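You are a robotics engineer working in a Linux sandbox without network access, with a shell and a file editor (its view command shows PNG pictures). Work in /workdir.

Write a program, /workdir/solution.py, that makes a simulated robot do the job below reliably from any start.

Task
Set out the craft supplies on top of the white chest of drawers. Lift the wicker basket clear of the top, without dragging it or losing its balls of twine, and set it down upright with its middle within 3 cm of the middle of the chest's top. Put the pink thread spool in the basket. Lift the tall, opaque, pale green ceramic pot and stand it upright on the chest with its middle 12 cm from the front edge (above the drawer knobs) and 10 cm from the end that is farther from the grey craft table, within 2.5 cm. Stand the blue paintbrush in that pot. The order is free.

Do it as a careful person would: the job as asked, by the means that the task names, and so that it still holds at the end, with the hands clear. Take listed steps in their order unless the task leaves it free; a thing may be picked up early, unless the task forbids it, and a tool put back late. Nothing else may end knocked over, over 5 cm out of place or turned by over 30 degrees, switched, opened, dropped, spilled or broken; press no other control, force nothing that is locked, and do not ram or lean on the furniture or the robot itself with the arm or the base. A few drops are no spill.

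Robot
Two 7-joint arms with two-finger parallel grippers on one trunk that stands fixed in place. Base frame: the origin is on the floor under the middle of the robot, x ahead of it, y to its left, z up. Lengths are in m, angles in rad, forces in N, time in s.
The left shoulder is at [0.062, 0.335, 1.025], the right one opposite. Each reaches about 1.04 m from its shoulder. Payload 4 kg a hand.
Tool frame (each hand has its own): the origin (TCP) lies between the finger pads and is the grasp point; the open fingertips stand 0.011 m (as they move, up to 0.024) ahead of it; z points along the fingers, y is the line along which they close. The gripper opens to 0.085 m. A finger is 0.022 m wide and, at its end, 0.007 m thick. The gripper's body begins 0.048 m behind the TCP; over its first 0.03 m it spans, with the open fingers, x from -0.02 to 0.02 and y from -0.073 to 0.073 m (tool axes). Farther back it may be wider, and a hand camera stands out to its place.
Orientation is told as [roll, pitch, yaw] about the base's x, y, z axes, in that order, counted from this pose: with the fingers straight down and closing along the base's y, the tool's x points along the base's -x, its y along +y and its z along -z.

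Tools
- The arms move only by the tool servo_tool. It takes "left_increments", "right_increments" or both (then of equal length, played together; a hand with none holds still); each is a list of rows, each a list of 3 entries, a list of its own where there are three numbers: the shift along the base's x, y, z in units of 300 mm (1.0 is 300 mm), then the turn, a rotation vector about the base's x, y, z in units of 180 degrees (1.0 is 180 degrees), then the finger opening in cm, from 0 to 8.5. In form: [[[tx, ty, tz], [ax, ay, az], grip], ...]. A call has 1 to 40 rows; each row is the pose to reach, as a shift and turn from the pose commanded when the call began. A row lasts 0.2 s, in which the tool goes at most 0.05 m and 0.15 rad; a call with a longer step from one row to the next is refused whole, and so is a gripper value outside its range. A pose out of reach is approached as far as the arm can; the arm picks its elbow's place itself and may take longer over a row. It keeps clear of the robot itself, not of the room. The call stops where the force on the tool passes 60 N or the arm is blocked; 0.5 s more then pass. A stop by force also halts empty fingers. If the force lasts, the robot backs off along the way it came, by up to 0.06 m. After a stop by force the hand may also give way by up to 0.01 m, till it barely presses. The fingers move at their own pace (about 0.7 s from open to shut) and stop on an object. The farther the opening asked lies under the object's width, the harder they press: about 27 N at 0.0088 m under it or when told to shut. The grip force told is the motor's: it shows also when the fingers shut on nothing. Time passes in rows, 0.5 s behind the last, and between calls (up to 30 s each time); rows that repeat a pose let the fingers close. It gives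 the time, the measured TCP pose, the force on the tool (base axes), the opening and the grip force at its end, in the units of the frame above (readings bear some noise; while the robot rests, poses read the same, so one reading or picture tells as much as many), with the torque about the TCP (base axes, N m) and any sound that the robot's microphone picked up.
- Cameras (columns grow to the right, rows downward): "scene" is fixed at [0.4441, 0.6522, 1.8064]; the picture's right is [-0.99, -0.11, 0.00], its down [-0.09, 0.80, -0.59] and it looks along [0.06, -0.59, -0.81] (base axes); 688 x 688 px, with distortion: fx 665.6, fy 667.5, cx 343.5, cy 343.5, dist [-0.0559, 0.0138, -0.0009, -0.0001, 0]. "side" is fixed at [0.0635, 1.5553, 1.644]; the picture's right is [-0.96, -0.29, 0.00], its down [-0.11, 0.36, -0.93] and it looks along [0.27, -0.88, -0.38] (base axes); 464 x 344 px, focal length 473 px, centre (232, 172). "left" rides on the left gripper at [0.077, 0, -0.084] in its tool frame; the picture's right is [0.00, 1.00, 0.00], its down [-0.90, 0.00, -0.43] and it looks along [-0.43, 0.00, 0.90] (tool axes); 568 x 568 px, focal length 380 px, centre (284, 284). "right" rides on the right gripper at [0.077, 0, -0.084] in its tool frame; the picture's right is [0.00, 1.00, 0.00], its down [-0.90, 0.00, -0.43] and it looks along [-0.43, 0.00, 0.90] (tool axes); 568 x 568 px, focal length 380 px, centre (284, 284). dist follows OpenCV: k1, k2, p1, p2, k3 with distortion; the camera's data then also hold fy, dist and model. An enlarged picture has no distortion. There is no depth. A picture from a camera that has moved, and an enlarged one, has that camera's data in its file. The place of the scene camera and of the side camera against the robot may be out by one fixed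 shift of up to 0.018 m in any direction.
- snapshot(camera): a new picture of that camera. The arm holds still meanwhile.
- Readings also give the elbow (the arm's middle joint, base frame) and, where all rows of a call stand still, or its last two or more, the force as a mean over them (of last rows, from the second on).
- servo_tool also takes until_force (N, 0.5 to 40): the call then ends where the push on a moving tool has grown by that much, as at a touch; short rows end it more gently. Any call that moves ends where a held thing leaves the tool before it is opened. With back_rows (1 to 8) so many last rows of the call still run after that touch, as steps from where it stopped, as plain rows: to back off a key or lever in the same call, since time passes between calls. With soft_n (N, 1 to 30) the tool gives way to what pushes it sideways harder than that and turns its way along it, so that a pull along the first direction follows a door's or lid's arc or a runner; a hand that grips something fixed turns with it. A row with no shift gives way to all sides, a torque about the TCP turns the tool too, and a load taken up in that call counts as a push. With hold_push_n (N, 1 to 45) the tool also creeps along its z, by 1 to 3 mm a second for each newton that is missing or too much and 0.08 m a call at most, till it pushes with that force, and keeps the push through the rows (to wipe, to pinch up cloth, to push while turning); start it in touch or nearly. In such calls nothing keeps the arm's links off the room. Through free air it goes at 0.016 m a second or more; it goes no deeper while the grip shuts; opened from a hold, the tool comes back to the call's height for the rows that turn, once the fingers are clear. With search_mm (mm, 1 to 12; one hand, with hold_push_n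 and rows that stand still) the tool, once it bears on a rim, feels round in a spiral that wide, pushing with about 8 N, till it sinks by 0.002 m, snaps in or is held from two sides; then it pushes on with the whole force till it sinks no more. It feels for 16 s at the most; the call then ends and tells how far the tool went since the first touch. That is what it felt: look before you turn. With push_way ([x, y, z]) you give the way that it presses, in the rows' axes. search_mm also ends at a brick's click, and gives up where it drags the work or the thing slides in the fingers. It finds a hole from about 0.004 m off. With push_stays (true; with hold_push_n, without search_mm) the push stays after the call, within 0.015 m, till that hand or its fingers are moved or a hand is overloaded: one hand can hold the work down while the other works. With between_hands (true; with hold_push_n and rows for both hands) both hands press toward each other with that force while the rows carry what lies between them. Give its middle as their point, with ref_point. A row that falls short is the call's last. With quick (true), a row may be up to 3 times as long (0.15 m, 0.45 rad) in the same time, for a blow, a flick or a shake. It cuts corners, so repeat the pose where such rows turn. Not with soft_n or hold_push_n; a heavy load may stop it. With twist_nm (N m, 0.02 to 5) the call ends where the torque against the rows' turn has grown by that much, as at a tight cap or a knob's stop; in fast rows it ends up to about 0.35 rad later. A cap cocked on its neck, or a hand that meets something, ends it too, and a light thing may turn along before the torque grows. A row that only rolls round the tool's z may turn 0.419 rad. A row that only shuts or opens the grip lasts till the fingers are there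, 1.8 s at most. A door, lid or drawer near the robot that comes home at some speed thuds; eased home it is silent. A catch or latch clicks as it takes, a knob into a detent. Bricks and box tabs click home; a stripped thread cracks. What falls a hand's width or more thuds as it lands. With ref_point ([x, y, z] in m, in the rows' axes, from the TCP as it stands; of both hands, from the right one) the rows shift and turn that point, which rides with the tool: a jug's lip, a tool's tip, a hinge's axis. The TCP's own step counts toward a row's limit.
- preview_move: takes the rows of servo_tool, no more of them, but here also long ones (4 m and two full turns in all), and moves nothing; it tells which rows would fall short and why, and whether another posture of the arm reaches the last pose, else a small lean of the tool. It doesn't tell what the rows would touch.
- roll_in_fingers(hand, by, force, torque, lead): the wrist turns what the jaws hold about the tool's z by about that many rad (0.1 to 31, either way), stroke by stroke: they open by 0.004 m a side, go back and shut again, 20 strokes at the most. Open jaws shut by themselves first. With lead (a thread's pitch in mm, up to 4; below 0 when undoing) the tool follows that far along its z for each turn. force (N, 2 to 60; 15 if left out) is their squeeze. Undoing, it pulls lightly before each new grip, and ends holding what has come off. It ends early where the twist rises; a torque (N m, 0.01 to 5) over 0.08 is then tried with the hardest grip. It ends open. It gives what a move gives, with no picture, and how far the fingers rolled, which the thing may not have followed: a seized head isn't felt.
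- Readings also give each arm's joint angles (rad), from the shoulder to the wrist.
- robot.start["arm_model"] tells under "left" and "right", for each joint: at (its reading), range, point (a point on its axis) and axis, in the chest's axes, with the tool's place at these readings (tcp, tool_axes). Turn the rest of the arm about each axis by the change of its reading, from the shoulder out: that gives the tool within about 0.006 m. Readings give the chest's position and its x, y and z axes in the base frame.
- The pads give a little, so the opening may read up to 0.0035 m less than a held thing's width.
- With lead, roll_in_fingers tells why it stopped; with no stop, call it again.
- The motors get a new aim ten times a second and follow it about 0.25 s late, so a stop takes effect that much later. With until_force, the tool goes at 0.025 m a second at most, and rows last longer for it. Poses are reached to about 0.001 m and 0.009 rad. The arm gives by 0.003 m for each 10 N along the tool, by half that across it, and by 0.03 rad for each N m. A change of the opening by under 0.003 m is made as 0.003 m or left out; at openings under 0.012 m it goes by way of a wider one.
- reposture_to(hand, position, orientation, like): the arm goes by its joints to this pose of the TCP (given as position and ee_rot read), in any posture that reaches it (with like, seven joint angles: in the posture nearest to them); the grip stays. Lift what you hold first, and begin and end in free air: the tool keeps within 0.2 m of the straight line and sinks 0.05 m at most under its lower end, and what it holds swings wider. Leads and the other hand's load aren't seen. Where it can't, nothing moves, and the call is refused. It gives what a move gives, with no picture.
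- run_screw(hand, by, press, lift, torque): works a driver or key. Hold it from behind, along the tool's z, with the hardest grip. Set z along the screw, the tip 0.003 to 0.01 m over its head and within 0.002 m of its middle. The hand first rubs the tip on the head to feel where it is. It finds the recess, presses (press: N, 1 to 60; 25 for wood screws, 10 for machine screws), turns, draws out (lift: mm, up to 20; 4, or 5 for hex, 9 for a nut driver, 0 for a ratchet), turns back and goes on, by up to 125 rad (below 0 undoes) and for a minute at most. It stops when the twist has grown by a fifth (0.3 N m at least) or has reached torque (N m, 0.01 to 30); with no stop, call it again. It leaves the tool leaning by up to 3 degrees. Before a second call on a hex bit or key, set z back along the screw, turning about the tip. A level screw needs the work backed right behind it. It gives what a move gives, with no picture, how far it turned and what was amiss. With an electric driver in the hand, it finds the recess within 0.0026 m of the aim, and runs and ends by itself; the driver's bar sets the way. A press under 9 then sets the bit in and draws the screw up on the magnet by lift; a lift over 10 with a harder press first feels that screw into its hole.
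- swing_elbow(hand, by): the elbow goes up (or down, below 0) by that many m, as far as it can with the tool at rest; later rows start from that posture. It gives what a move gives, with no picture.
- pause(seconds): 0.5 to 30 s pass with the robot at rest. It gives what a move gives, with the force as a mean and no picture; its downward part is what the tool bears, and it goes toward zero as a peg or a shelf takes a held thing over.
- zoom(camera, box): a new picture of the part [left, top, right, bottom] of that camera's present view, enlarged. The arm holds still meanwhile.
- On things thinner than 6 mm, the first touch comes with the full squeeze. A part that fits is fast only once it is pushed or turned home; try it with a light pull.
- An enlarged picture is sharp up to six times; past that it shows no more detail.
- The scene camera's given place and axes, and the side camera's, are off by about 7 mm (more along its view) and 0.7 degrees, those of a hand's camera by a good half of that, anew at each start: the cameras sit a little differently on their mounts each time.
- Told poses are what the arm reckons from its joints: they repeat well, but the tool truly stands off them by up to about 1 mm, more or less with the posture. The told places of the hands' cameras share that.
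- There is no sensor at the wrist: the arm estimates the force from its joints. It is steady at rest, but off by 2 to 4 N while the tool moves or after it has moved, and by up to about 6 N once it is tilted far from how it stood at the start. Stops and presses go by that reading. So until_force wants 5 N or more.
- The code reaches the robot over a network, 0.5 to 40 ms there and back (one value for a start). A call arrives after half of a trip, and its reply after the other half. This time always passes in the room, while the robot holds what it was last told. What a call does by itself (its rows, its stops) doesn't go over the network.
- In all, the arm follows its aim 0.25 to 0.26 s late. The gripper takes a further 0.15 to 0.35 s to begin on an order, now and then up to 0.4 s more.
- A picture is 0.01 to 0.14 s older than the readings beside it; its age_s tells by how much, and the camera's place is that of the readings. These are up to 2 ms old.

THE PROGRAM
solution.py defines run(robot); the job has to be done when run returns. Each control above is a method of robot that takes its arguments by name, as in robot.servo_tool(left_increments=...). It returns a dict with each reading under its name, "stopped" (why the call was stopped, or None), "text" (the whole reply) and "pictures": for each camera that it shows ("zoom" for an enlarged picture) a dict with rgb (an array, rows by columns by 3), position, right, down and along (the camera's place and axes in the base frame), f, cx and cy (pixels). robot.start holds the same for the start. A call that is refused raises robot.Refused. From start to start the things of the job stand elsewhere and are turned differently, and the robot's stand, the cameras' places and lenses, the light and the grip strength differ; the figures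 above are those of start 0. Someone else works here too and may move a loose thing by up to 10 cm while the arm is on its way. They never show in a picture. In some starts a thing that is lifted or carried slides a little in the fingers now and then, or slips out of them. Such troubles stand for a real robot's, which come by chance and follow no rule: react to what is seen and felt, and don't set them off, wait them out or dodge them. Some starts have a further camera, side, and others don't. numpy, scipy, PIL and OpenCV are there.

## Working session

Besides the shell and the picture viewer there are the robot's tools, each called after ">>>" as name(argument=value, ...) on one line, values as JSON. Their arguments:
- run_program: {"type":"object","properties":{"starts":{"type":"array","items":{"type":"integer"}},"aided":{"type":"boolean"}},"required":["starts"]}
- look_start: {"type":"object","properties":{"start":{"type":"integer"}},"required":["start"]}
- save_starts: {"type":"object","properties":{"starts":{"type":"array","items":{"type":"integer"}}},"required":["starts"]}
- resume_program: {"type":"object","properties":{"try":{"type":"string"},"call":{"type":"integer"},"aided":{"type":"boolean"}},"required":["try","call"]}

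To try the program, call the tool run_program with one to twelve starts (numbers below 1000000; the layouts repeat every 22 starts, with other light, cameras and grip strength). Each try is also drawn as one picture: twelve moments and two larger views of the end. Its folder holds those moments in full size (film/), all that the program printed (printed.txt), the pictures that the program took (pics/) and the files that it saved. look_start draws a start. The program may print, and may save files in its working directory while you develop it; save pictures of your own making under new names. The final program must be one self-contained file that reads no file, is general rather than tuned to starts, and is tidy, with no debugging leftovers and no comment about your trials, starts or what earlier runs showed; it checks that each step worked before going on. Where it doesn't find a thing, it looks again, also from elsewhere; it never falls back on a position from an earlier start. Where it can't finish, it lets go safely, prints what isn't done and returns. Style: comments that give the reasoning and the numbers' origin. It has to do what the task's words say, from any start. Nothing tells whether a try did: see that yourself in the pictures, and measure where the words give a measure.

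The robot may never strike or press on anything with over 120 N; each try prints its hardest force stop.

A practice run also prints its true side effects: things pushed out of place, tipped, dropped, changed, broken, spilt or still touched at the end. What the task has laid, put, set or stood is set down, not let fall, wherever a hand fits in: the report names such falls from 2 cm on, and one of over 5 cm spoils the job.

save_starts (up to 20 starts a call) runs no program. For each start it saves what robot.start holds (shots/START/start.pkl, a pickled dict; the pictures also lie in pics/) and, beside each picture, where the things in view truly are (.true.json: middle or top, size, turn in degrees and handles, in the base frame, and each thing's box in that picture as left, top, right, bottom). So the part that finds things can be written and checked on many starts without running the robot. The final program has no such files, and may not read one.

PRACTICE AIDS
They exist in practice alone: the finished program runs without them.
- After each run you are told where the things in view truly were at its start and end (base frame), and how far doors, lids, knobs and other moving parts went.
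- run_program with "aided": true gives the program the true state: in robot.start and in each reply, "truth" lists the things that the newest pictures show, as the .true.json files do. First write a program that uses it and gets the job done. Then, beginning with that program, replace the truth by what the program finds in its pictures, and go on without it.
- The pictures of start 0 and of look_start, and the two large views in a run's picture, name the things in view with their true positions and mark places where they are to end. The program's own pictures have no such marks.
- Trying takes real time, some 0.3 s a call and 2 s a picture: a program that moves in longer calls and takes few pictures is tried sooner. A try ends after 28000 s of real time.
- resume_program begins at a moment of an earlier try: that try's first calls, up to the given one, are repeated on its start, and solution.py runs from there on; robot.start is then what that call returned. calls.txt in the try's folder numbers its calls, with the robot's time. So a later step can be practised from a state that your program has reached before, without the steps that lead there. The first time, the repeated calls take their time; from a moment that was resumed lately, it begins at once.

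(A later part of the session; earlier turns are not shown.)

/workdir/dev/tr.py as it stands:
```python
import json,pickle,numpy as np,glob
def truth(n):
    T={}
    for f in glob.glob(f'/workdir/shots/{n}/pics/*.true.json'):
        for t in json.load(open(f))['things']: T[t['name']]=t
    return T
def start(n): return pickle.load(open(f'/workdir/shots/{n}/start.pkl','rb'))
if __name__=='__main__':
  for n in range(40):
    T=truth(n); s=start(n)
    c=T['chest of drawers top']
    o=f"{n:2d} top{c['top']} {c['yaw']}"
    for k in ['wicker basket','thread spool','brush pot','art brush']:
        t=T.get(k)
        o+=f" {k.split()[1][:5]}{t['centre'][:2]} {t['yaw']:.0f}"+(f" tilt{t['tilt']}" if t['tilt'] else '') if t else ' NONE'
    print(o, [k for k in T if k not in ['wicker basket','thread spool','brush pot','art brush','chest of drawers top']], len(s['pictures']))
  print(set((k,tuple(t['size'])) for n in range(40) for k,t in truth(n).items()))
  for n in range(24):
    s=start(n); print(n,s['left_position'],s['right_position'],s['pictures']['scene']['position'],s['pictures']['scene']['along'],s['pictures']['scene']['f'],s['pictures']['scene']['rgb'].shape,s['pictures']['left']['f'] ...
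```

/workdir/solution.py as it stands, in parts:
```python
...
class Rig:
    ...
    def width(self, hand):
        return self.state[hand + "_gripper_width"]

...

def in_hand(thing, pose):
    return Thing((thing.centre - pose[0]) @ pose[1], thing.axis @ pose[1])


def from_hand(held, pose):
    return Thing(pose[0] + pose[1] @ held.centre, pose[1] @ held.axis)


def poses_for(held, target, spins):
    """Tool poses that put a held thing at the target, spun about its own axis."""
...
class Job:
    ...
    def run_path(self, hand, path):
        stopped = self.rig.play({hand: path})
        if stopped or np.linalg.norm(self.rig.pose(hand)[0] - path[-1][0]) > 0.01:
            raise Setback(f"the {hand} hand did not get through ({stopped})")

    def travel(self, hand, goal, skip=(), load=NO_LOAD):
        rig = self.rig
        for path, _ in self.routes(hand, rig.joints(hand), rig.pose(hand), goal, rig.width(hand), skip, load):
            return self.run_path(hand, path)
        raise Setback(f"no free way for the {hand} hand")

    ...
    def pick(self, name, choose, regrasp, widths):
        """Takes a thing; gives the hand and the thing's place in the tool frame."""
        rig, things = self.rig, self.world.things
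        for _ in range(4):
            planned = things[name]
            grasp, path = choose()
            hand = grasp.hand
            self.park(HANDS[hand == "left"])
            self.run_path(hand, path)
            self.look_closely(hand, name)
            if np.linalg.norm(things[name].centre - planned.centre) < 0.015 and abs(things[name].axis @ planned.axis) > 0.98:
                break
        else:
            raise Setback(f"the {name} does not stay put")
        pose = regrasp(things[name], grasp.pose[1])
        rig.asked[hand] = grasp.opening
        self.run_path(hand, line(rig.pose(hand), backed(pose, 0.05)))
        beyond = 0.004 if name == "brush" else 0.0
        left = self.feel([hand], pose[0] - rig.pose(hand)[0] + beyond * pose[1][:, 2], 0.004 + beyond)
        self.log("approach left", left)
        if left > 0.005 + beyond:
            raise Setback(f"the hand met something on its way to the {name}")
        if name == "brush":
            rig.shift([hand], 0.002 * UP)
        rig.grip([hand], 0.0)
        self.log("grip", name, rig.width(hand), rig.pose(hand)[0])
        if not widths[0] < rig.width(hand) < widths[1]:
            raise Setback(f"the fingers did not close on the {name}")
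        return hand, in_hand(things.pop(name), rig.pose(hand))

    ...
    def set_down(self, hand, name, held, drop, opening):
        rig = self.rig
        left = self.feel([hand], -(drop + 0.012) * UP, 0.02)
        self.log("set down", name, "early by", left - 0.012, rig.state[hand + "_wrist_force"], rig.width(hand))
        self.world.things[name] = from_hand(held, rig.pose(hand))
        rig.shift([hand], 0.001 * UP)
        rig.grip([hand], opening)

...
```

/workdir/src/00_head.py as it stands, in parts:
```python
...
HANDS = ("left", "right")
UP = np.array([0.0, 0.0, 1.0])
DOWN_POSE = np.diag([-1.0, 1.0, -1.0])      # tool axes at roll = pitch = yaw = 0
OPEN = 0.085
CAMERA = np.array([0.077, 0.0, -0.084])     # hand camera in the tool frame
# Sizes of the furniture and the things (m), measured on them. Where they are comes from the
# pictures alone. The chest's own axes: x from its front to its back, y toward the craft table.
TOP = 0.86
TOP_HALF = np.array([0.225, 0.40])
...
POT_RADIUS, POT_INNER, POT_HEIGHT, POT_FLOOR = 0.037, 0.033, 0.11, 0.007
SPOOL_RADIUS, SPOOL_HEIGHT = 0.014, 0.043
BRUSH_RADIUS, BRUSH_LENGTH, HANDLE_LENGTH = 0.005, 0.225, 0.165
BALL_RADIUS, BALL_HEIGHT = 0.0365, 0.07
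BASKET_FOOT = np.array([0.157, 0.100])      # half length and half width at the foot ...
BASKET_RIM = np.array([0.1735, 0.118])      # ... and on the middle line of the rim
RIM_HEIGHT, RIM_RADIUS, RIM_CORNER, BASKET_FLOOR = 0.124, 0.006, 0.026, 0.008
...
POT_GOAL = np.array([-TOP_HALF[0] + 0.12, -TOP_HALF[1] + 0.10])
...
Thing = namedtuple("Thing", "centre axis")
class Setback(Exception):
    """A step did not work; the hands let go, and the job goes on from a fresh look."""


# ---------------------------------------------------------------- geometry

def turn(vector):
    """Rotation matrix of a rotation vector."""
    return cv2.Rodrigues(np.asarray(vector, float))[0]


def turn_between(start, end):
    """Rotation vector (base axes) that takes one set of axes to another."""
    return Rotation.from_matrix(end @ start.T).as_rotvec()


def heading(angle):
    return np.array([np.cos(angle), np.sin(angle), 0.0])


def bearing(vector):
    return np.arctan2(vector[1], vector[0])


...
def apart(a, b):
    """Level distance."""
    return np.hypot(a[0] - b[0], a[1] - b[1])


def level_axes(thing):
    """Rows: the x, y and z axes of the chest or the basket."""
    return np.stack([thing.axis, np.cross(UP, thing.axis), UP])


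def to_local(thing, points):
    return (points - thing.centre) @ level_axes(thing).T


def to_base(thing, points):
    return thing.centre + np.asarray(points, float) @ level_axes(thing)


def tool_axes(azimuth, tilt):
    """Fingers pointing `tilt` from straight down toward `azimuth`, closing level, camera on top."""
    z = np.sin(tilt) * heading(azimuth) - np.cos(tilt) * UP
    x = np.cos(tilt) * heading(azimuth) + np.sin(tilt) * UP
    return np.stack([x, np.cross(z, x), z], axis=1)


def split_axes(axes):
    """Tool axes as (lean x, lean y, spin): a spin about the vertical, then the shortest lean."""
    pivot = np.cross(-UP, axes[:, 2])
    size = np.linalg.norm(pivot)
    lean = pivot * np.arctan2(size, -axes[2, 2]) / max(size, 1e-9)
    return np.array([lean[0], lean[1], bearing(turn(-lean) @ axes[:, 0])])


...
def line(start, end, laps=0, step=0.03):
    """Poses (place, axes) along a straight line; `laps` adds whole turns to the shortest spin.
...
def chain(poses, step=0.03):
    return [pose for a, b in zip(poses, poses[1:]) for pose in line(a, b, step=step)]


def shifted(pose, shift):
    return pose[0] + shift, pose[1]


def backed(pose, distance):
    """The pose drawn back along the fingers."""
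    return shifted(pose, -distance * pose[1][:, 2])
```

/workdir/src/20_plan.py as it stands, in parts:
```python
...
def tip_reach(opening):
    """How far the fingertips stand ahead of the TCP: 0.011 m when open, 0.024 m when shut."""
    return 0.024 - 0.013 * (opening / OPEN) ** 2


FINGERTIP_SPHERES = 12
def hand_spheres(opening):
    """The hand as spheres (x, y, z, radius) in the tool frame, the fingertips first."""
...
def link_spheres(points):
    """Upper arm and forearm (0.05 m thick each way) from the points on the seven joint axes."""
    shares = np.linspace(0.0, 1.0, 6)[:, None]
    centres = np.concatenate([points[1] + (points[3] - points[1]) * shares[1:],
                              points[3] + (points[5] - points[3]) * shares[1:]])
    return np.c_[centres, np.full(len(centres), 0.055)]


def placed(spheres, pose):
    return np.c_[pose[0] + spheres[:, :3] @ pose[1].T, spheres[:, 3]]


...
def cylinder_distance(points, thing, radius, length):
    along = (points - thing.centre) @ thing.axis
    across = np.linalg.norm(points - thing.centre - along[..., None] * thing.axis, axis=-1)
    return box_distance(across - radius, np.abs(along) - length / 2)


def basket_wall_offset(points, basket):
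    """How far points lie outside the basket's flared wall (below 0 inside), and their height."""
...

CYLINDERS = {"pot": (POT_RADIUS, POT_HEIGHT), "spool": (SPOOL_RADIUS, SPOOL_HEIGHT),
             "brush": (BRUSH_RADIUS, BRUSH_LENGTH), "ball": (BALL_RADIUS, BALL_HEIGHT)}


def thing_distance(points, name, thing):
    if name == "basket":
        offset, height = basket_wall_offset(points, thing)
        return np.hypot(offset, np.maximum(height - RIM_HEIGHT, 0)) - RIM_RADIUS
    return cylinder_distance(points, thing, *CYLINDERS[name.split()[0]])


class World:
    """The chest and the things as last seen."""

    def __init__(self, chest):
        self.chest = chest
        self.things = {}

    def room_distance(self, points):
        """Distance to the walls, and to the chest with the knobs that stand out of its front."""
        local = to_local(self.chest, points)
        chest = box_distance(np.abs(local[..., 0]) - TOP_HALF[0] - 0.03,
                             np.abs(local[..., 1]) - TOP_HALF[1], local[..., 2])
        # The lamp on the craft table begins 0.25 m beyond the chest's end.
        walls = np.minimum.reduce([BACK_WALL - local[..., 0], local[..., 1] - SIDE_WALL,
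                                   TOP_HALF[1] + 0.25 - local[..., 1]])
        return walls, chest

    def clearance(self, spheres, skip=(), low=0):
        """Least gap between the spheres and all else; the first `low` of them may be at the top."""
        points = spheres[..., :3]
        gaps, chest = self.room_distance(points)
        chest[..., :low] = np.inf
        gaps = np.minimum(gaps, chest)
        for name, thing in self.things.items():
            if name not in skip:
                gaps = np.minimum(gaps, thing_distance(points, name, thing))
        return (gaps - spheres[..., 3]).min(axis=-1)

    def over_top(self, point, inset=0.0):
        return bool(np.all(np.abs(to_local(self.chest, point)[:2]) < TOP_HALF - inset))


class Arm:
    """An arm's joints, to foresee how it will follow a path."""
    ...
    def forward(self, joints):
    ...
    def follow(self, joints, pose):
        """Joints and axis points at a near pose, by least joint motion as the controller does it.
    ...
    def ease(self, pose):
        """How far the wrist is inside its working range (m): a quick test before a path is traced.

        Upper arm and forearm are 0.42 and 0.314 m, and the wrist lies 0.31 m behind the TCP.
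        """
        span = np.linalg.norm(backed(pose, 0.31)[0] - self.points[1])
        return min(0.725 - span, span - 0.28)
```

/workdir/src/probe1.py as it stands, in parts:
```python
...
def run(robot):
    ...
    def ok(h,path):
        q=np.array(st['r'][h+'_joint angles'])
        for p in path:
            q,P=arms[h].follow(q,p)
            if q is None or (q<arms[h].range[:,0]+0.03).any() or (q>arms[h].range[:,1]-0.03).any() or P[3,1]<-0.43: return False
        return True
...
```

View /workdir/dev/a.jpg

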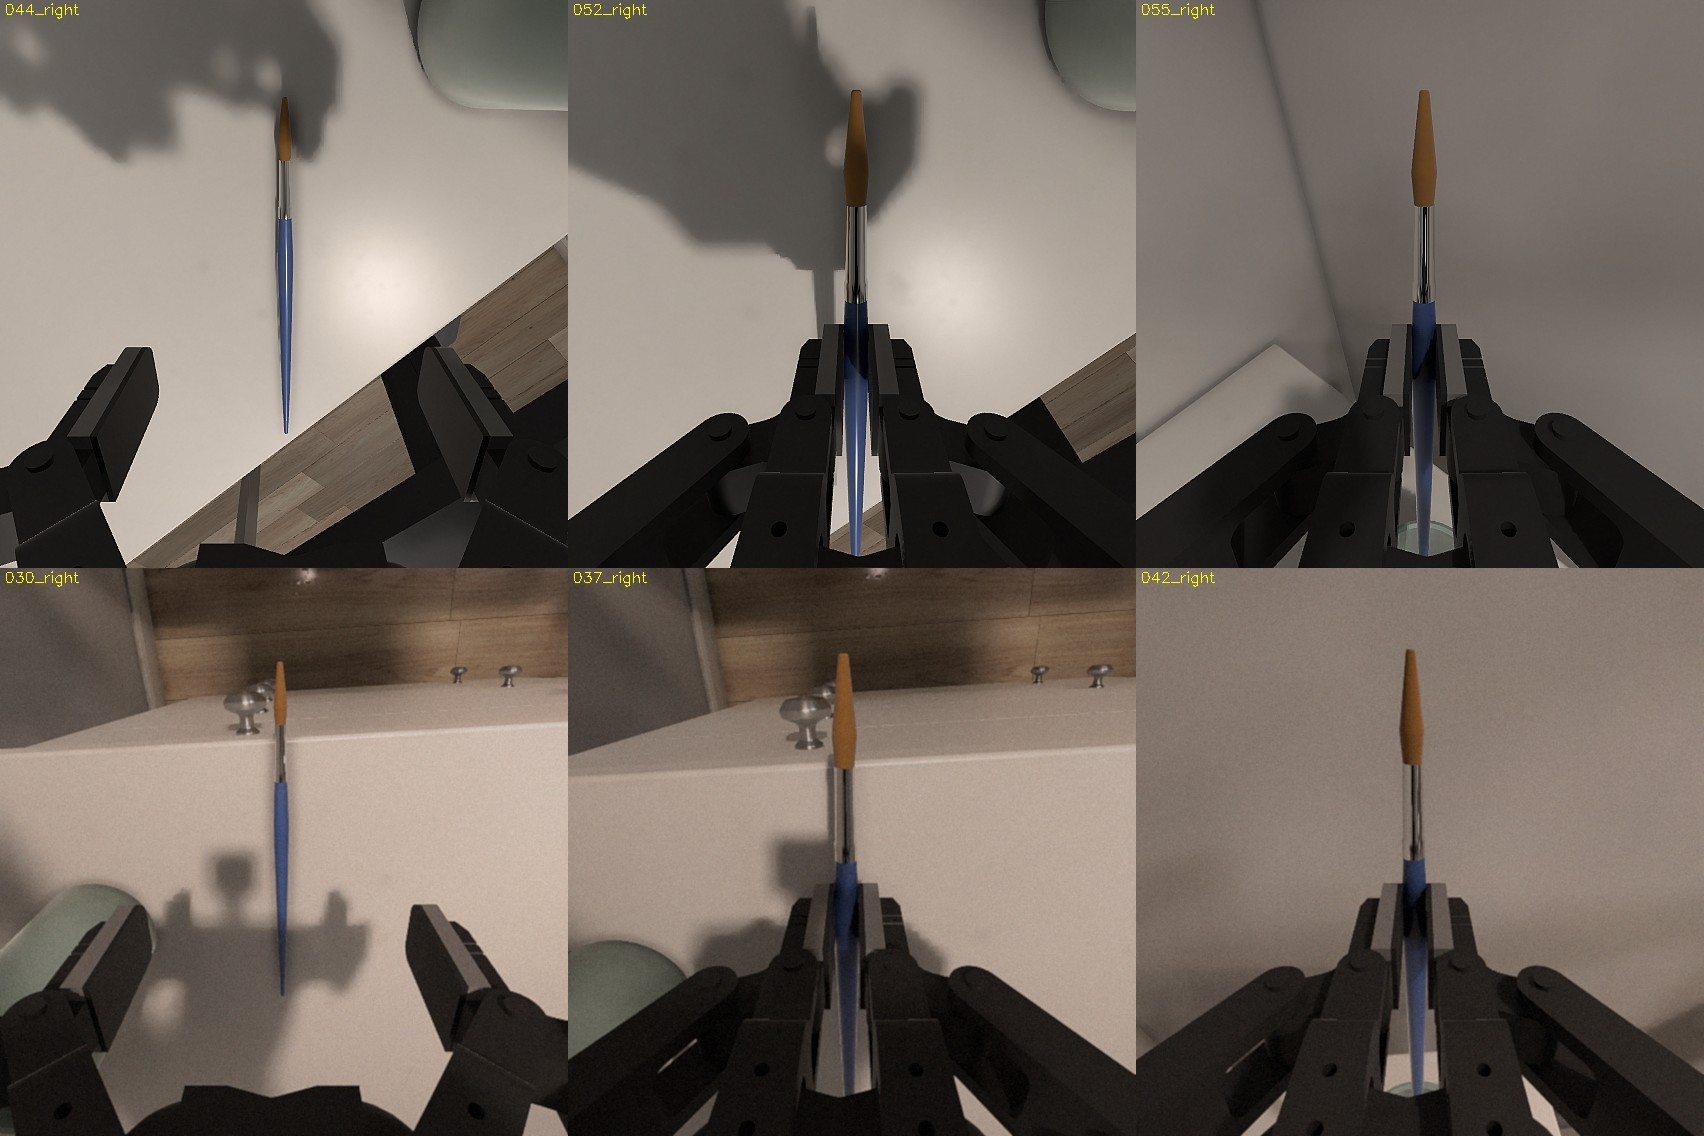

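```bash
cd /workdir && cp -r src src_v1 && python3 - <<'E'
import re
p='src/00_head.py'; s=open(p).read()
s=s.replace('''BALL_RADIUS, BALL_HEIGHT = 0.0365, 0.07
''','''BALL_RADIUS, BALL_HEIGHT, BALLS = 0.0365, 0.043, 4      # the height of its middle over the top
''')
s=s.replace('''    """A step did not work; the hands let go, and the job goes on from a fresh look."""
''','''    """A step did not work; the hands let go, and the job goes on from a fresh look."""


class NoWay(Setback):
    """No path was found, so nothing has moved."""
''')
s+='''

def in_hand(thing, pose):
    return Thing((thing.centre - pose[0]) @ pose[1], thing.axis @ pose[1])


def from_hand(held, pose):
    return Thing(pose[0] + pose[1] @ held.centre, pose[1] @ held.axis)
'''
open(p,'w').write(s)

p='src/20_plan.py'; s=open(p).read()
s=s.replace('''CYLINDERS = {"pot": (POT_RADIUS, POT_HEIGHT), "spool": (SPOOL_RADIUS, SPOOL_HEIGHT),
             "brush": (BRUSH_RADIUS, BRUSH_LENGTH), "ball": (BALL_RADIUS, BALL_HEIGHT)}
''','''CYLINDERS = {"pot": (POT_RADIUS, POT_HEIGHT), "spool": (SPOOL_RADIUS, SPOOL_HEIGHT),
             "brush": (BRUSH_RADIUS, BRUSH_LENGTH)}
''')
s=s.replace('''    return cylinder_distance(points, thing, *CYLINDERS[name.split()[0]])
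''','''    if name in CYLINDERS:
        return cylinder_distance(points, thing, *CYLINDERS[name])
    return np.linalg.norm(points - thing.centre, axis=-1) - BALL_RADIUS


def thing_spheres(name, thing):
    """The brush or the spool as a row of spheres, the pot as rings of them."""
    radius, length = CYLINDERS[name]
    size = min(radius, SPOOL_RADIUS)
    centres = thing.centre + np.linspace(-1, 1, int(length / 0.015) + 1)[:, None] * (length / 2 - size) * thing.axis
    if radius > size:
        ring = np.array([heading(angle) for angle in np.linspace(0, 2 * np.pi, 10, endpoint=False)])
        centres = (centres[:, None] + (radius - size) * ring @ onto(UP, thing.axis).T).reshape(-1, 3)
    return np.c_[centres, np.full(len(centres), size)]
''')
s=s.replace('''    def __init__(self, chest):
        self.chest = chest
        self.things = {}
''','''    def __init__(self):
        self.chest = None
        self.things = {}
''')
s=s.replace('''        local = to_local(self.chest, points)
        chest = box_distance''','''        if self.chest is None:
            return np.ones(points.shape[:-1]), points[..., 2] - TOP
        local = to_local(self.chest, points)
        chest = box_distance''')
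s=s.replace('''    def over_top(self, point, inset=0.0):
        return bool(np.all(np.abs(to_local(self.chest, point)[:2]) < TOP_HALF - inset))
''','''    def over_top(self, points, inset=0.0):
        return np.all(np.abs(to_local(self.chest, points)[..., :2]) < TOP_HALF - inset, axis=-1)

    def pot_goal(self):
        return Thing(to_base(self.chest, np.r_[POT_GOAL, POT_HEIGHT / 2]), UP)

    def spool_in_basket(self):
        if not {"spool", "basket"} <= self.things.keys():
            return False
        offset, height = basket_wall_offset(self.things["spool"].centre, self.things["basket"])
        return offset < 0 and height < RIM_HEIGHT

    def brush_in_pot(self):
        if not {"brush", "pot"} <= self.things.keys():
            return False
        brush = self.things["brush"]
        foot = brush.centre - BRUSH_LENGTH / 2 * brush.axis
        return brush.axis[2] > 0.7 and apart(foot, self.things["pot"].centre) < POT_RADIUS

    def riders(self, name):
        """The thing's name with those of the things in it."""
        if name == "basket":
            return (name, *[other for other in self.things if other.startswith("ball")],
                    *["spool"] * bool(self.spool_in_basket()))
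        return (name, "brush") if name == "pot" and self.brush_in_pot() else (name,)
''')
open(p,'w').write(s)

p='src/00_head.py'; s=open(p).read()
s=s.replace('''def heading(angle):''','''def onto(start, end):
    """The shortest rotation that takes one unit vector to another."""
    return Rotation.align_vectors([end], [start])[0].as_matrix()


def heading(angle):''')
open(p,'w').write(s)
E
cat > src/35_planner.py <<'E'


# ---------------------------------------------------------------- planning

Grasp = namedtuple("Grasp", "hand pose")
Berth = namedtuple("Berth", "above pose away")      # tool poses before, at and after setting down

# The opening on the way in, the widths that tell a good hold, the opening that lets go, and the
# first lift. The pot's clears a lying brush; each is low, so that a slip does no harm.
Hold = namedtuple("Hold", "opening widths release lift")
HOLDS = {"spool": Hold(0.055, (0.020, 0.034), 0.038, 0.02),
         "pot": Hold(OPEN, (0.066, 0.079), OPEN, 0.03),
         "brush": Hold(0.03, (0.003, 0.014), 0.03, 0.03),
         "basket": Hold(0.05, (0.003, 0.016), 0.05, 0.045)}
STAND_OFF = 0.10    # from here the hand camera has the grasp point in the middle of its picture
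ROOMY = 0.02        # a gap that leaves nothing to wish for


def other(hand):
    return HANDS[hand == "left"]


def best_first(entries):
    """The items of (worth, item) pairs."""
    return [item for _, item in sorted(entries, key=lambda entry: -entry[0])]


def closing_across(axes, thing):
    """The tool axes spun a little, so that the fingers close square across a lying thing."""
    across = np.cross(UP, thing.axis)
    across *= np.sign(across @ axes[:, 1])
    return turn((bearing(across) - bearing(axes[:, 1])) * UP) @ axes


def grasp_pose(name, thing, axes):
    """Where the tool goes to take a thing with about these axes."""
    if name == "pot":
        # 2 cm under the rim: the pot hangs from the pads, and its rim clears the palm.
        return thing.centre + (POT_HEIGHT / 2 - 0.02) * thing.axis, axes
    if name == "brush":
        # On the thick of the handle, 0.145 m from its end, with the fingertips at the top.
        axes = closing_across(axes, thing)
        point = thing.centre + (0.145 - BRUSH_LENGTH / 2) * thing.axis - BRUSH_RADIUS * UP
        return point - axes @ [0.011 * np.clip(-10 * axes[2, 0], -1, 1), 0.0, tip_reach(0.02)], axes
    # The spool goes in the fingertips, which keeps the knuckles above the balls in the basket.
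    if thing.axis[2] > 0.7:
        return backed((thing.centre + 0.008 * UP, axes), tip_reach(0.028) - 0.012)
    return backed((thing.centre, closing_across(axes, thing)), tip_reach(0.028) - 0.007)


def poses_for(held, target, spins):
    """Tool poses that put a held thing at the target, spun about its own axis."""
    upright = onto(held.axis, target.axis)
    for spin in np.linspace(0, 2 * np.pi, spins, endpoint=False):
        axes = turn(target.axis * spin) @ upright
        yield target.centre - axes @ held.centre, axes


def rim_grasps(basket, tilt, stagger):
    """Both hands astride the rim of the two short ends, rolled to the wall's flare.

    With a stagger, the line between the hands still runs through the basket's middle.
    """
    flare = np.arctan2(BASKET_RIM[0] - BASKET_FOOT[0], RIM_HEIGHT)
    return {hand: (to_base(basket, [side * stagger, side * (BASKET_RIM[0] - 0.001), RIM_HEIGHT - 0.006]),
                   turn(-side * flare * basket.axis) @ tool_axes(bearing(basket.axis), tilt))
            for hand, side in zip(HANDS, (1, -1))}


def basket_stations(basket, goal):
    """The basket's places from here to the goal, 0.015 m apart, turning square on the way."""
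    swing = np.arcsin(np.cross(basket.axis, goal.axis)[2])
    count = int((apart(basket.centre, goal.centre) + abs(swing) * BASKET_RIM[0]) / 0.015) + 1
    return [Thing(basket.centre + (goal.centre - basket.centre) * share, turn(swing * share * UP) @ basket.axis)
            for share in np.linspace(0, 1, count + 1)]


def riding(pose, stations):
    """The poses of a hand that keeps its hold on the basket through these places."""
    place, axes = to_local(stations[0], pose[0]), level_axes(stations[0]) @ pose[1]
    return [(to_base(station, place), level_axes(station).T @ axes) for station in stations[1:]]


class Planner:
    """Finds grasps, places and paths that the arms can reach and that touch nothing else.

    A cargo maps the names of what a hand carries to their places in the tool frame.
    """

    def __init__(self, rig, world):
        self.rig, self.world = rig, world

    def trace(self, hand, joints, path, body, margin, skip=(), low=0, alone=False):
        """The joints at a path's end, or None if it is out of reach or passes anything too closely."""
        swept = np.array([placed(body, pose) for pose in path])
        if self.world.clearance(swept, skip, low).min() < margin:
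            return None
        links = []
        for pose in path:
            reached = self.rig.arms[hand].follow(joints, pose)
            if reached is None:
                return None
            joints = reached[0]
            links.append(link_spheres(reached[1]))
        if self.world.clearance(np.array(links)).min() < ROOMY:
            return None
        if not alone:
            own, beside = np.concatenate([swept, links], axis=1).reshape(-1, 1, 4), self.rig.spheres(other(hand))
            if (np.linalg.norm(own[..., :3] - beside[:, :3], axis=-1) - own[..., 3] - beside[:, 3]).min() < 0.03:
                return None
        return joints

    def routes(self, hand, joints, start, goal, body, skip=(), alone=False):
        """Free paths with their end joints: straight, else up, over and down, lowest first."""
        ends = self.world.clearance(np.array([placed(body, start), placed(body, goal)]), skip)
        margin = min(0.015, ends.min() - 0.001)
        lowest = max(start[0][2], goal[0][2])
        for laps in (0, 1, -1):
            for height in (None, lowest, lowest + 0.05, lowest + 0.11, lowest + 0.18):
                a, b = [pose if height is None else (np.r_[pose[0][:2], height], pose[1]) for pose in (start, goal)]
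                path = line(start, a) + line(a, b, laps) + line(b, goal)
                end = self.trace(hand, joints, path, body, margin, skip, alone=alone)
                if end is not None:
                    yield path, end
                    break

    def room(self, hand, poses, opening, skip):
        """The worth of tool poses: their least gap to all else or the wrist's least ease."""
        swept = np.array([placed(hand_spheres(opening), pose) for pose in poses])
        return min(self.world.clearance(swept, skip, FINGERTIP_SPHERES).min(), ROOMY,
                   *[self.rig.arms[hand].ease(pose) for pose in poses])

    def cargo(self, name, pose):
        return {rider: in_hand(self.world.things[rider], pose) for rider in self.world.riders(name)}

    def way_to_berth(self, hand, joints, start, cargo, berths, alone=False):
        """The first of the berths that the hand gets to, into and away from, with the path there."""
        name, skip = next(iter(cargo)), tuple(cargo)
        empty = hand_spheres(HOLDS[name].release)
        body = np.concatenate([empty] + [thing_spheres(*rider) for rider in cargo.items()])
        for berth in berths(hand, start, name, cargo[name]):
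            if self.room(hand, chain(berth), HOLDS[name].release, skip) < 0:
                continue
            for path, end in self.routes(hand, joints, start, berth.above, body, skip, alone):
                if self.trace(hand, end, chain(berth), empty, 0.0, skip, FINGERTIP_SPHERES, alone) is not None:
                    return path, berth
        return None

    def way_to_grasp(self, name, berths, hands):
        """The best grasp that the arm can reach and go on from to one of the berths."""
        rig, thing, hold = self.rig, self.world.things[name], HOLDS[name]
        for grasp in self.grasps(name, thing, hands):
            hand, stand_off = grasp.hand, backed(grasp.pose, STAND_OFF)
            lifted = shifted(grasp.pose, hold.lift * UP)
            for path, joints in self.routes(hand, rig.joints(hand), rig.pose(hand), stand_off, hand_spheres(OPEN)):
                joints = self.trace(hand, joints, chain([stand_off, grasp.pose, lifted]), hand_spheres(hold.opening),
                                    0.002, (name,), FINGERTIP_SPHERES)
                if joints is not None and self.way_to_berth(hand, joints, lifted, self.cargo(name, grasp.pose), berths):
                    return grasp, path
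        raise NoWay(f"no way to move the {name}")

    def grasps(self, name, thing, hands):
        """Grasps that touch nothing else: for each hand and tilt the best two, the best first.

        The pot's tilt keeps the palm off its rim and the arm within reach of the far end; the
        spool's is what fits between the basket's wall and the balls. On the brush the fingers
        point toward the handle's end or straight down, so the hand will be over the pot.
        """
        tilts = {"pot": (40, 30, 50), "spool": (14, 24, 34, 6), "brush": (-15, -30, 0, 15, 30)}[name]
        if thing.axis[2] > 0.7:
            azimuths = np.radians(np.arange(-120, 121, 15))
        else:
            azimuths = bearing(thing.axis) + np.array([0, np.pi])
        ranked = []
        for hand, (rank, tilt) in itertools.product(hands, enumerate(np.radians(tilts))):
            options = []
            for azimuth in azimuths:
                pose = grasp_pose(name, thing, tool_axes(azimuth, tilt))
                room = self.room(hand, [backed(pose, back) for back in (0, 0.03, 0.06, STAND_OFF)],
                                 HOLDS[name].opening, (name,))
                if room > 0.002:
                    worth = min(room, 0.012) - 0.001 * (rank - np.cos(azimuth) + 3 * hands.index(hand))
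                    options.append((worth, Grasp(hand, pose)))
            ranked += sorted(options, key=lambda entry: -entry[0])[:2]
        return best_first(ranked)

    def goal_berths(self, hand, start, name, held):
        """The pot at its goal, with the hand turned any way that is free."""
        goal = self.world.pot_goal()
        skip = self.world.riders(name)
        if self.world.clearance(thing_spheres(name, goal), skip, low=None) < 0.01:
            return []
        ranked = [(self.room(hand, [pose, backed(pose, STAND_OFF)], OPEN, skip) + 0.2 * self.rig.arms[hand].ease(pose)
                   - 0.005 * np.linalg.norm(turn_between(start[1], pose[1])),
                   Berth(shifted(pose, HOLDS[name].lift * UP), pose, backed(pose, STAND_OFF)))
                  for pose in poses_for(held, goal, 24)]
        return best_first(ranked)[:6]

    def basket_berths(self, hand, start, name, held):
        """The spool on the basket's floor, standing or lying as it did, between the balls."""
        world, arm, basket = self.world, self.rig.arms[hand], self.world.things["basket"]
        standing = abs((start[1] @ held.axis)[2]) > 0.7
        level = onto(start[1] @ held.axis, UP) @ start[1] if standing else start[1]
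        height = BASKET_FLOOR + (SPOOL_HEIGHT / 2 if standing else SPOOL_RADIUS)
        spots = to_base(basket, [(x, y, height) for x in np.arange(-0.07, 0.071, 0.005)
                                 for y in np.arange(-0.13, 0.131, 0.005)])
        needed = SPOOL_RADIUS if standing else SPOOL_HEIGHT / 2
        spots = spots[world.clearance(np.c_[spots, np.full(len(spots), needed)][:, None], (name,), None) > 0.012]
        ranked = []
        for azimuth in bearing(basket.axis) + np.radians(np.arange(-105, 106, 15)) if len(spots) else ():
            axes = turn((azimuth - bearing(level[:, 0])) * UP) @ level
            places = spots - axes @ held.centre
            column = np.concatenate([placed(hand_spheres(HOLDS[name].release), (rise * UP, axes)) for rise in (0, 0.03)])
            gaps = world.clearance(column + np.c_[places, np.zeros(len(places))][:, None], (name,), FINGERTIP_SPHERES)
            eases = arm.ease((places + 0.03 * UP, axes))
            worths = (np.minimum(np.minimum(gaps, ROOMY), 2 * eases)
                      - 0.01 * np.linalg.norm(places[:, :2] - start[0][:2], axis=1))
            pose = places[worths.argmax()], axes
            # Higher up, the hand may have to lean more to stay within the arm's reach.
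            for lean in (0.0, 0.2, 0.4):
                above = pose[0] + (RIM_HEIGHT + 0.015) * UP, turn(-lean * axes[:, 1] * np.sign(axes[2, 0])) @ axes
                if arm.ease(above) > 0.005:
                    ranked.append((worths.max() - 0.002 * lean, Berth(above, pose, above)))
        return best_first(ranked)[:8]

    def pot_berths(self, hand, start, name, held):
        """The brush on the pot's floor, bristles up, leaning 15 degrees away from the basket's place.

        The hand comes from the front, so that the other one's camera gets it from the side.
        """
        world, pot = self.world, self.world.things["pot"]
        floor = pot.centre + (POT_FLOOR - POT_HEIGHT / 2) * UP
        lean, ranked = np.radians(15), []
        for away in bearing(world.chest.axis) + np.radians([-90, -60, -30, 0, -120]):
            axis = np.cos(lean) * UP + np.sin(lean) * heading(away)
            target = Thing(floor - 0.01 * heading(away) + axis * BRUSH_LENGTH / 2, axis)
            for pose in poses_for(held, target, 24):
                if not -1.2 < bearing(pose[1][:, 2]) - bearing(world.chest.axis) < 0.3:
                    continue
                berth = Berth(shifted(pose, (POT_HEIGHT + 0.02) * UP + 0.01 * heading(away)), pose, backed(pose, 0.07))
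                worth = (min(self.room(hand, berth, HOLDS[name].release, (name,)), 0.012) - 0.01 * pose[1][2, 2]
                         - 0.002 * np.linalg.norm(turn_between(start[1], pose[1])))
                ranked.append((worth, berth))
        return best_first(ranked)[:10]

    def spare_berths(self, hand, start, name, held):
        """Free places on the top, out of the other steps' way if there are such.

        A brush is laid with its bristles toward the back, where the right hand takes it easily.
        """
        world, ranked = self.world, []
        skip = world.riders(name)
        lying = name == "brush" or abs((start[1] @ held.axis)[2]) < 0.7
        height = CYLINDERS[name][0] if lying else CYLINDERS[name][1] / 2
        handy = to_base(world.chest, [-0.09, -0.12, 0] if name == "brush" else [-0.18, 0.1, 0])
        axes = [heading(bearing(world.chest.axis) + angle) for angle in (0.0, -0.5, 0.5)] if lying else [UP]
        for x, y, axis in itertools.product(np.arange(-0.18, 0.1, 0.03), np.arange(-0.33, 0.34, 0.03), axes):
            target = Thing(to_base(world.chest, [x, y, height]), axis)
            spheres = thing_spheres(name, target)
            if world.over_top(spheres[:, :3], 0.02).all():
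                room = min(world.clearance(spheres, skip, None), 0.06,
                           (thing_distance(spheres[:, :3], "pot", world.pot_goal()) - spheres[:, 3]).min())
                if room > 0.02:
                    ranked.append((room - 0.2 * apart(target.centre, handy), target))
        berths = []
        for target in best_first(ranked)[:6]:
            poses = [(self.room(hand, [pose], HOLDS[name].release, skip) - pose[1][2, 2], pose)
                     for pose in poses_for(held, target, 72 if lying else 12)]
            pose = best_first(poses)[0]
            berths.append(Berth(shifted(pose, HOLDS[name].lift * UP), pose, backed(pose, 0.07)))
        return berths

    def way_for_basket(self):
        """The tilt and stagger with which both hands can bring the basket to the middle."""
        rig, world, hold = self.rig, self.world, HOLDS["basket"]
        basket, skip = world.things["basket"], world.riders("basket")
        stations = basket_stations(basket, world.chest)
        for name in set(world.things) - set(skip):
            spheres = thing_spheres(name, world.things[name])
            gaps = [(basket_wall_offset(spheres[:, :3], station)[0] - spheres[:, 3]).min() for station in stations]
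            if min(gaps) < min(0.015, gaps[0] - 0.001) or gaps[-1] < 0.01:
                raise NoWay(f"the {name} is in the basket's way")

        def passes(hand, pose):
            stand_off, carried = backed(pose, STAND_OFF), riding(shifted(pose, hold.lift * UP), stations)
            down = shifted(carried[-1], -hold.lift * UP)
            path = chain([stand_off, pose, carried[0]]) + carried + chain([carried[-1], down, backed(down, STAND_OFF)])
            return any(self.trace(hand, end, path, hand_spheres(hold.opening), 0.005, skip, alone=True) is not None
                       for _, end in self.routes(hand, rig.joints(hand), rig.pose(hand), stand_off, hand_spheres(OPEN)))

        ranked = []
        for tilt, stagger in itertools.product(np.radians([25, 30, 35, 40, 45]), (0.0, 0.02, 0.04, 0.06, -0.03)):
            ease = min(rig.arms[hand].ease(shifted(pose, hold.lift * UP))
                       for hand, pose in rim_grasps(basket, tilt, stagger).items())
            ranked.append((min(ease, ROOMY) - 0.02 * tilt - 0.1 * abs(stagger), (tilt, stagger)))
        for option in best_first(ranked):
            if all(passes(hand, pose) for hand, pose in rim_grasps(basket, *option).items()):
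                return option
        raise NoWay("no way to move the basket")
E
python3 - <<'E'
p='/workdir/src/20_plan.py'; s=open(p).read()
s=s.replace('''        span = np.linalg.norm(backed(pose, 0.31)[0] - self.points[1])
        return min(0.725 - span, span - 0.28)''','''        span = np.linalg.norm(backed(pose, 0.31)[0] - self.points[1], axis=-1)
        return np.minimum(0.725 - span, span - 0.28)''')
s=s.replace('''the first `low` of them may be at the top."""''','''the first `low` (None: all) may be at the top."""''')
open(p,'w').write(s)
E
cat > src/30_rig.py <<'E'


# ---------------------------------------------------------------- the robot

TOUCH = 6.0     # N; the force reading wanders by up to 4 N while the arm moves


class Rig:
    """The robot's controls and its newest readings."""

    def __init__(self, robot):
        self.robot = robot
        self.state = robot.start
        origin, axes = np.array(self.state["chest position"]), np.array(self.state["chest axes"])
        self.arms = {hand: Arm(self.state["arm_model"][hand], origin, axes) for hand in HANDS}
        self.asked = {hand: OPEN for hand in HANDS}
        self.mounts = {hand: np.zeros(6) for hand in HANDS}

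    def pose(self, hand):
        return (np.array(self.state[hand + "_position"]),
                Rotation.from_euler("xyz", self.state[hand + "_ee_rot"]).as_matrix() @ DOWN_POSE)

    def joints(self, hand):
        return np.array(self.state[hand + "_joint angles"])

    def width(self, hand):
        return self.state[hand + "_gripper_width"]

    def spheres(self, hand):
        """The whole arm as it stands."""
        return np.concatenate([placed(hand_spheres(self.width(hand)), self.pose(hand)),
                               link_spheres(self.arms[hand].forward(self.joints(hand))[0])])

    def play(self, paths, **options):
        """Runs one path a hand, together, 40 rows to a call; gives why it stopped, or None."""
        count = max(len(path) for path in paths.values())
        for first in range(0, count, 40):
            for hand, path in paths.items():
                place, axes = self.pose(hand)
                targets = [path[min(row, len(path) - 1)] for row in range(first, min(first + 40, count))]
                options[hand + "_increments"] = [
                    [((target - place) / 0.3).tolist(), (turn_between(axes, target_axes) / np.pi).tolist(),
                     100 * self.asked[hand]] for target, target_axes in targets]
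            self.state = self.robot.servo_tool(**options)
            if self.state["stopped"]:
                return self.state["stopped"]
        return None

    def feel(self, goals, slack):
        """Moves the hands slowly toward their goal poses till a touch; gives the way left.

        A stop with more than `slack` left may be the force reading's own wander, so it counts
        only if the next try stops there too.
        """
        def way_left():
            return max(np.linalg.norm(goal[0] - self.pose(hand)[0]) for hand, goal in goals.items())

        for _ in range(6):
            before = way_left()
            stopped = self.play({hand: line(self.pose(hand), goal, step=0.005) for hand, goal in goals.items()},
                                until_force=TOUCH)
            if not stopped or way_left() < slack or before - way_left() < 0.004:
                break
        return way_left()

    def shift(self, hands, vector):
        """Moves the hands by the same vector, at 0.05 m a second."""
        return self.play({hand: line(self.pose(hand), shifted(self.pose(hand), vector), step=0.01) for hand in hands})

    def grip(self, hands, opening):
        """Sets the fingers; two more rows at rest let a hold settle before its width is read."""
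        for hand in hands:
            self.asked[hand] = opening
        self.play({hand: [self.pose(hand)] * 3 for hand in hands})

    def reposture(self, hand, pose, like):
        """Goes to a pose by the joints, in the posture nearest to the given ones."""
        angles = Rotation.from_matrix(pose[1] @ DOWN_POSE).as_euler("xyz")
        self.state = self.robot.reposture_to(hand=hand, position=pose[0].tolist(), orientation=angles.tolist(),
                                             like=like.tolist())
E
cat > src/40_job.py <<'E'


# ---------------------------------------------------------------- the job

NEAR = 0.055        # this far back along the fingers, the fingertips are still above the pot's rim
WITHIN = 0.012      # a place counts as met well inside the task's 2.5 and 3 cm
ROUNDS = 20         # four steps and room for setbacks


def camera_pose(place, azimuth, tilt):
    """Tool pose with the hand camera at this place; it looks 25 degrees steeper than the fingers."""
    axes = tool_axes(azimuth, tilt)
    return place - axes @ CAMERA, axes


# In front of each shoulder, high enough for the other arm to work under it and for the camera
# to take in all that the arms can reach.
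PARK = {hand: camera_pose(np.array([0.41, side * 0.28, 1.49]), -side * 0.2, 0.65) for hand, side in zip(HANDS, (1, -1))}

# More places to look from, in the chest's axes: hand, the camera's place, azimuth and tilt.
OVER_POT = ("left", [-0.05, 0.0, 0.40], -1.3, 1.05)
LOOKOUTS = [("left", [-0.10, 0.22, 0.45], 0.0, 0.65), ("right", [-0.10, -0.20, 0.45], 0.0, 0.65), OVER_POT,
            ("right", [-0.12, -0.05, 0.45], 0.9, 0.9), ("left", [-0.25, 0.05, 0.42], 0.0, 0.7)]


class Job:
    def __init__(self, robot):
        self.rig, self.world = Rig(robot), World()
        self.plan = Planner(self.rig, self.world)
        self.postures = {}      # each arm's joints when it was first parked
        self.holding = {}       # hand: the name of what it has shut on

    # ------------------------------------------------------------ moving the empty hand

    def run_path(self, hand, path):
        stopped = self.rig.play({hand: path})
        if stopped or np.linalg.norm(self.rig.pose(hand)[0] - path[-1][0]) > 0.01:
            raise Setback(f"the {hand} hand did not get through ({stopped})")

    def travel(self, hand, goal):
        """Goes by the free route that leaves the arm's roll joints least wound up."""
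        rig = self.rig
        routes = list(self.plan.routes(hand, rig.joints(hand), rig.pose(hand), goal, hand_spheres(OPEN)))
        if not routes:
            raise NoWay(f"no free way for the {hand} hand")
        rig.asked[hand] = OPEN
        self.run_path(hand, min(routes, key=lambda route: np.abs(route[1][::2]).sum())[0])

    def park(self, hand):
        rig = self.rig
        if np.linalg.norm(rig.pose(hand)[0] - PARK[hand][0]) > 0.01:
            self.travel(hand, PARK[hand])
        posture = self.postures.setdefault(hand, rig.joints(hand))
        if np.abs(rig.joints(hand) - posture).max() > 0.5:
            rig.reposture(hand, PARK[hand], posture)

    def go_to_look(self, hand, place, azimuth, tilt):
        chest = self.world.chest
        self.travel(hand, camera_pose(to_base(chest, place), bearing(chest.axis) + azimuth, tilt))

    # ------------------------------------------------------------ looking

    def survey(self):
        """Finds everything anew: from the parked hands, and from elsewhere what they don't see."""
        for hand in HANDS:
            self.park(hand)
        self.world.things.clear()
        views = self.views(HANDS, "survey")
        if self.world.chest is None:
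            self.find_chest(views)
        self.locate(views, TASK_THINGS)
        for lookout in LOOKOUTS:
            missing = [name for name in TASK_THINGS if name not in self.world.things]
            if missing:
                self.go_to_look(*lookout)
                self.locate(self.views(lookout[:1], "lookout"), missing)
                self.park(lookout[0])

    def confirm(self, hands, name, allowed, needed=True):
        """Looks at a thing from close by; a setback if it has moved by more than is allowed."""
        before = self.world.things[name]
        seen = self.locate(self.views(hands, "confirm " + name), [name])
        now = self.world.things[name]
        if np.linalg.norm(now.centre - before.centre) > allowed or abs(now.axis @ before.axis) < 0.985:
            raise Setback(f"the {name} has been moved")
        if needed and not seen:
            raise Setback(f"the {name} is not where it was")

    # ------------------------------------------------------------ taking and setting down

    def close_in(self, hands, name, poses):
        """From the stand-off to a hold, with a look at each stage; `poses` gives the hands' goals."""
        rig, hold = self.rig, HOLDS[name]
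        self.confirm(hands, name, 0.015)
        rig.asked.update(dict.fromkeys(hands, hold.opening))
        if rig.feel({hand: backed(pose, NEAR) for hand, pose in poses().items()}, 0.004) > 0.006:
            raise Setback(f"a hand met something on its way to the {name}")
        self.confirm(hands, name, 0.008)
        # The brush is thin, so the fingertips feel for the top beside it and then just clear it.
        beyond = 0.004 if name == "brush" else 0.0
        for hand, pose in poses().items():
            left = rig.feel({hand: backed(pose, -beyond)}, 0.003 + beyond)
            self.log("approach left", name, left)
            if left > 0.005 + beyond:
                raise Setback(f"a hand met something on its way to the {name}")
        if beyond:
            rig.shift(hands, 0.0015 * UP)
        self.confirm(hands, name, 0.008, needed=False)
        rig.grip(hands, 0.0)
        self.holding = dict.fromkeys(hands, name)
        self.log("grip", name, [(rig.width(hand), rig.pose(hand)[0]) for hand in hands])
        self.check_hold(None)

    def check_hold(self, stopped):
        for hand, name in self.holding.items():
            least, most = HOLDS[name].widths
            if not least < self.rig.width(hand) < most:
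                raise Setback(f"the {hand} hand has no hold on the {name}")
        if stopped:
            raise Setback(f"the carry was stopped ({stopped})")

    def set_down(self, poses, release):
        """Lowers what is held till it bears, up to 12 mm past where it should, and lets go."""
        rig = self.rig
        left = rig.feel({hand: shifted(pose, -0.012 * UP) for hand, pose in poses.items()}, 0.02)
        self.log("set down early by", left - 0.012, [(rig.state[hand + "_wrist_force"], rig.width(hand)) for hand in poses])
        self.check_hold(None)
        if left > 0.04:
            return False
        rig.shift(poses, 0.001 * UP)
        rig.grip(poses, release)
        self.holding = {}
        return True

    def move(self, name, berths, hands=HANDS):
        """Takes the spool, the pot or the brush to one of the berths, else to a free place."""
        rig, world = self.rig, self.world
        grasp, path = self.plan.way_to_grasp(name, berths, hands)
        hand = grasp.hand
        self.log("grasp", name, hand, np.degrees(split_axes(grasp.pose[1])))
        self.run_path(hand, path)
        self.close_in([hand], name, lambda: {hand: grasp_pose(name, world.things[name], grasp.pose[1])})
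        cargo = self.plan.cargo(name, rig.pose(hand))
        self.check_hold(rig.shift([hand], HOLDS[name].lift * UP))
        if not self.deliver(hand, cargo, berths):
            self.park(other(hand))
            self.deliver(hand, cargo, self.plan.spare_berths)
            raise Setback(f"the {name} could not be put in its place")

    def deliver(self, hand, cargo, berths):
        """Carries the cargo over a berth, looks, corrects, and sets it down; tells whether it did."""
        rig, name = self.rig, next(iter(cargo))
        for looks in range(4):
            way = self.plan.way_to_berth(hand, rig.joints(hand), rig.pose(hand), cargo, berths)
            if way is None:
                return False
            path, berth = way
            self.log("berth", name, to_local(self.world.chest, berth.pose[0]), np.degrees(split_axes(berth.pose[1])), np.degrees(split_axes(berth.above[1])), len(path),
                     self.plan.room(hand, chain(berth), HOLDS[name].release, tuple(cargo)))
            settled = looks and np.linalg.norm(berth.above[0] - rig.pose(hand)[0]) < 0.03
            self.check_hold(rig.play({hand: path}))
            if not settled:
                self.look_ahead(hand, cargo, berths)
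            elif self.set_down({hand: berth.pose}, HOLDS[name].release):
                self.world.things.update({rider: from_hand(held, berth.pose) for rider, held in cargo.items()})
                self.run_path(hand, line(rig.pose(hand), berth.away, step=0.015))
                return True
            else:
                self.check_hold(rig.play({hand: line(rig.pose(hand), berth.above, step=0.015)}))
                self.look_ahead(hand, cargo, berths)
        return False

    def look_ahead(self, hand, cargo, berths):
        """Finds the basket or the pot anew before anything goes in, and the brush in the fingers."""
        if berths == self.plan.basket_berths:
            self.locate(self.views([hand], "above basket"), ["basket"])
        elif berths == self.plan.pot_berths:
            self.go_to_look(*OVER_POT)
            views = self.views(HANDS, "above pot")
            self.locate(views, ["pot"])
            self.check_cargo(hand, cargo)
        else:
            self.views([hand], "above top")
            self.check_cargo(hand, cargo)

    def move_basket(self):
        rig, world, hold = self.rig, self.world, HOLDS["basket"]
        option = self.plan.way_for_basket()
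        self.log("basket", np.degrees(option[0]), option[1])
        for hand, pose in rim_grasps(world.things["basket"], *option).items():
            self.travel(hand, backed(pose, STAND_OFF))
        self.close_in(HANDS, "basket", lambda: rim_grasps(world.things["basket"], *option))
        self.check_hold(rig.shift(HANDS, hold.lift * UP))
        self.views(HANDS, "lifted")
        stations = basket_stations(world.things["basket"], world.chest)
        self.check_hold(rig.play({hand: riding(rig.pose(hand), stations) for hand in HANDS}))
        if not self.set_down({hand: shifted(rig.pose(hand), -hold.lift * UP) for hand in HANDS}, hold.release):
            raise Setback("the basket came down on something")
        for name in world.riders("basket"):
            del world.things[name]
        world.things["basket"] = world.chest
        rig.play({hand: line(rig.pose(hand), backed(rig.pose(hand), STAND_OFF), step=0.015) for hand in HANDS})

    def let_go(self):
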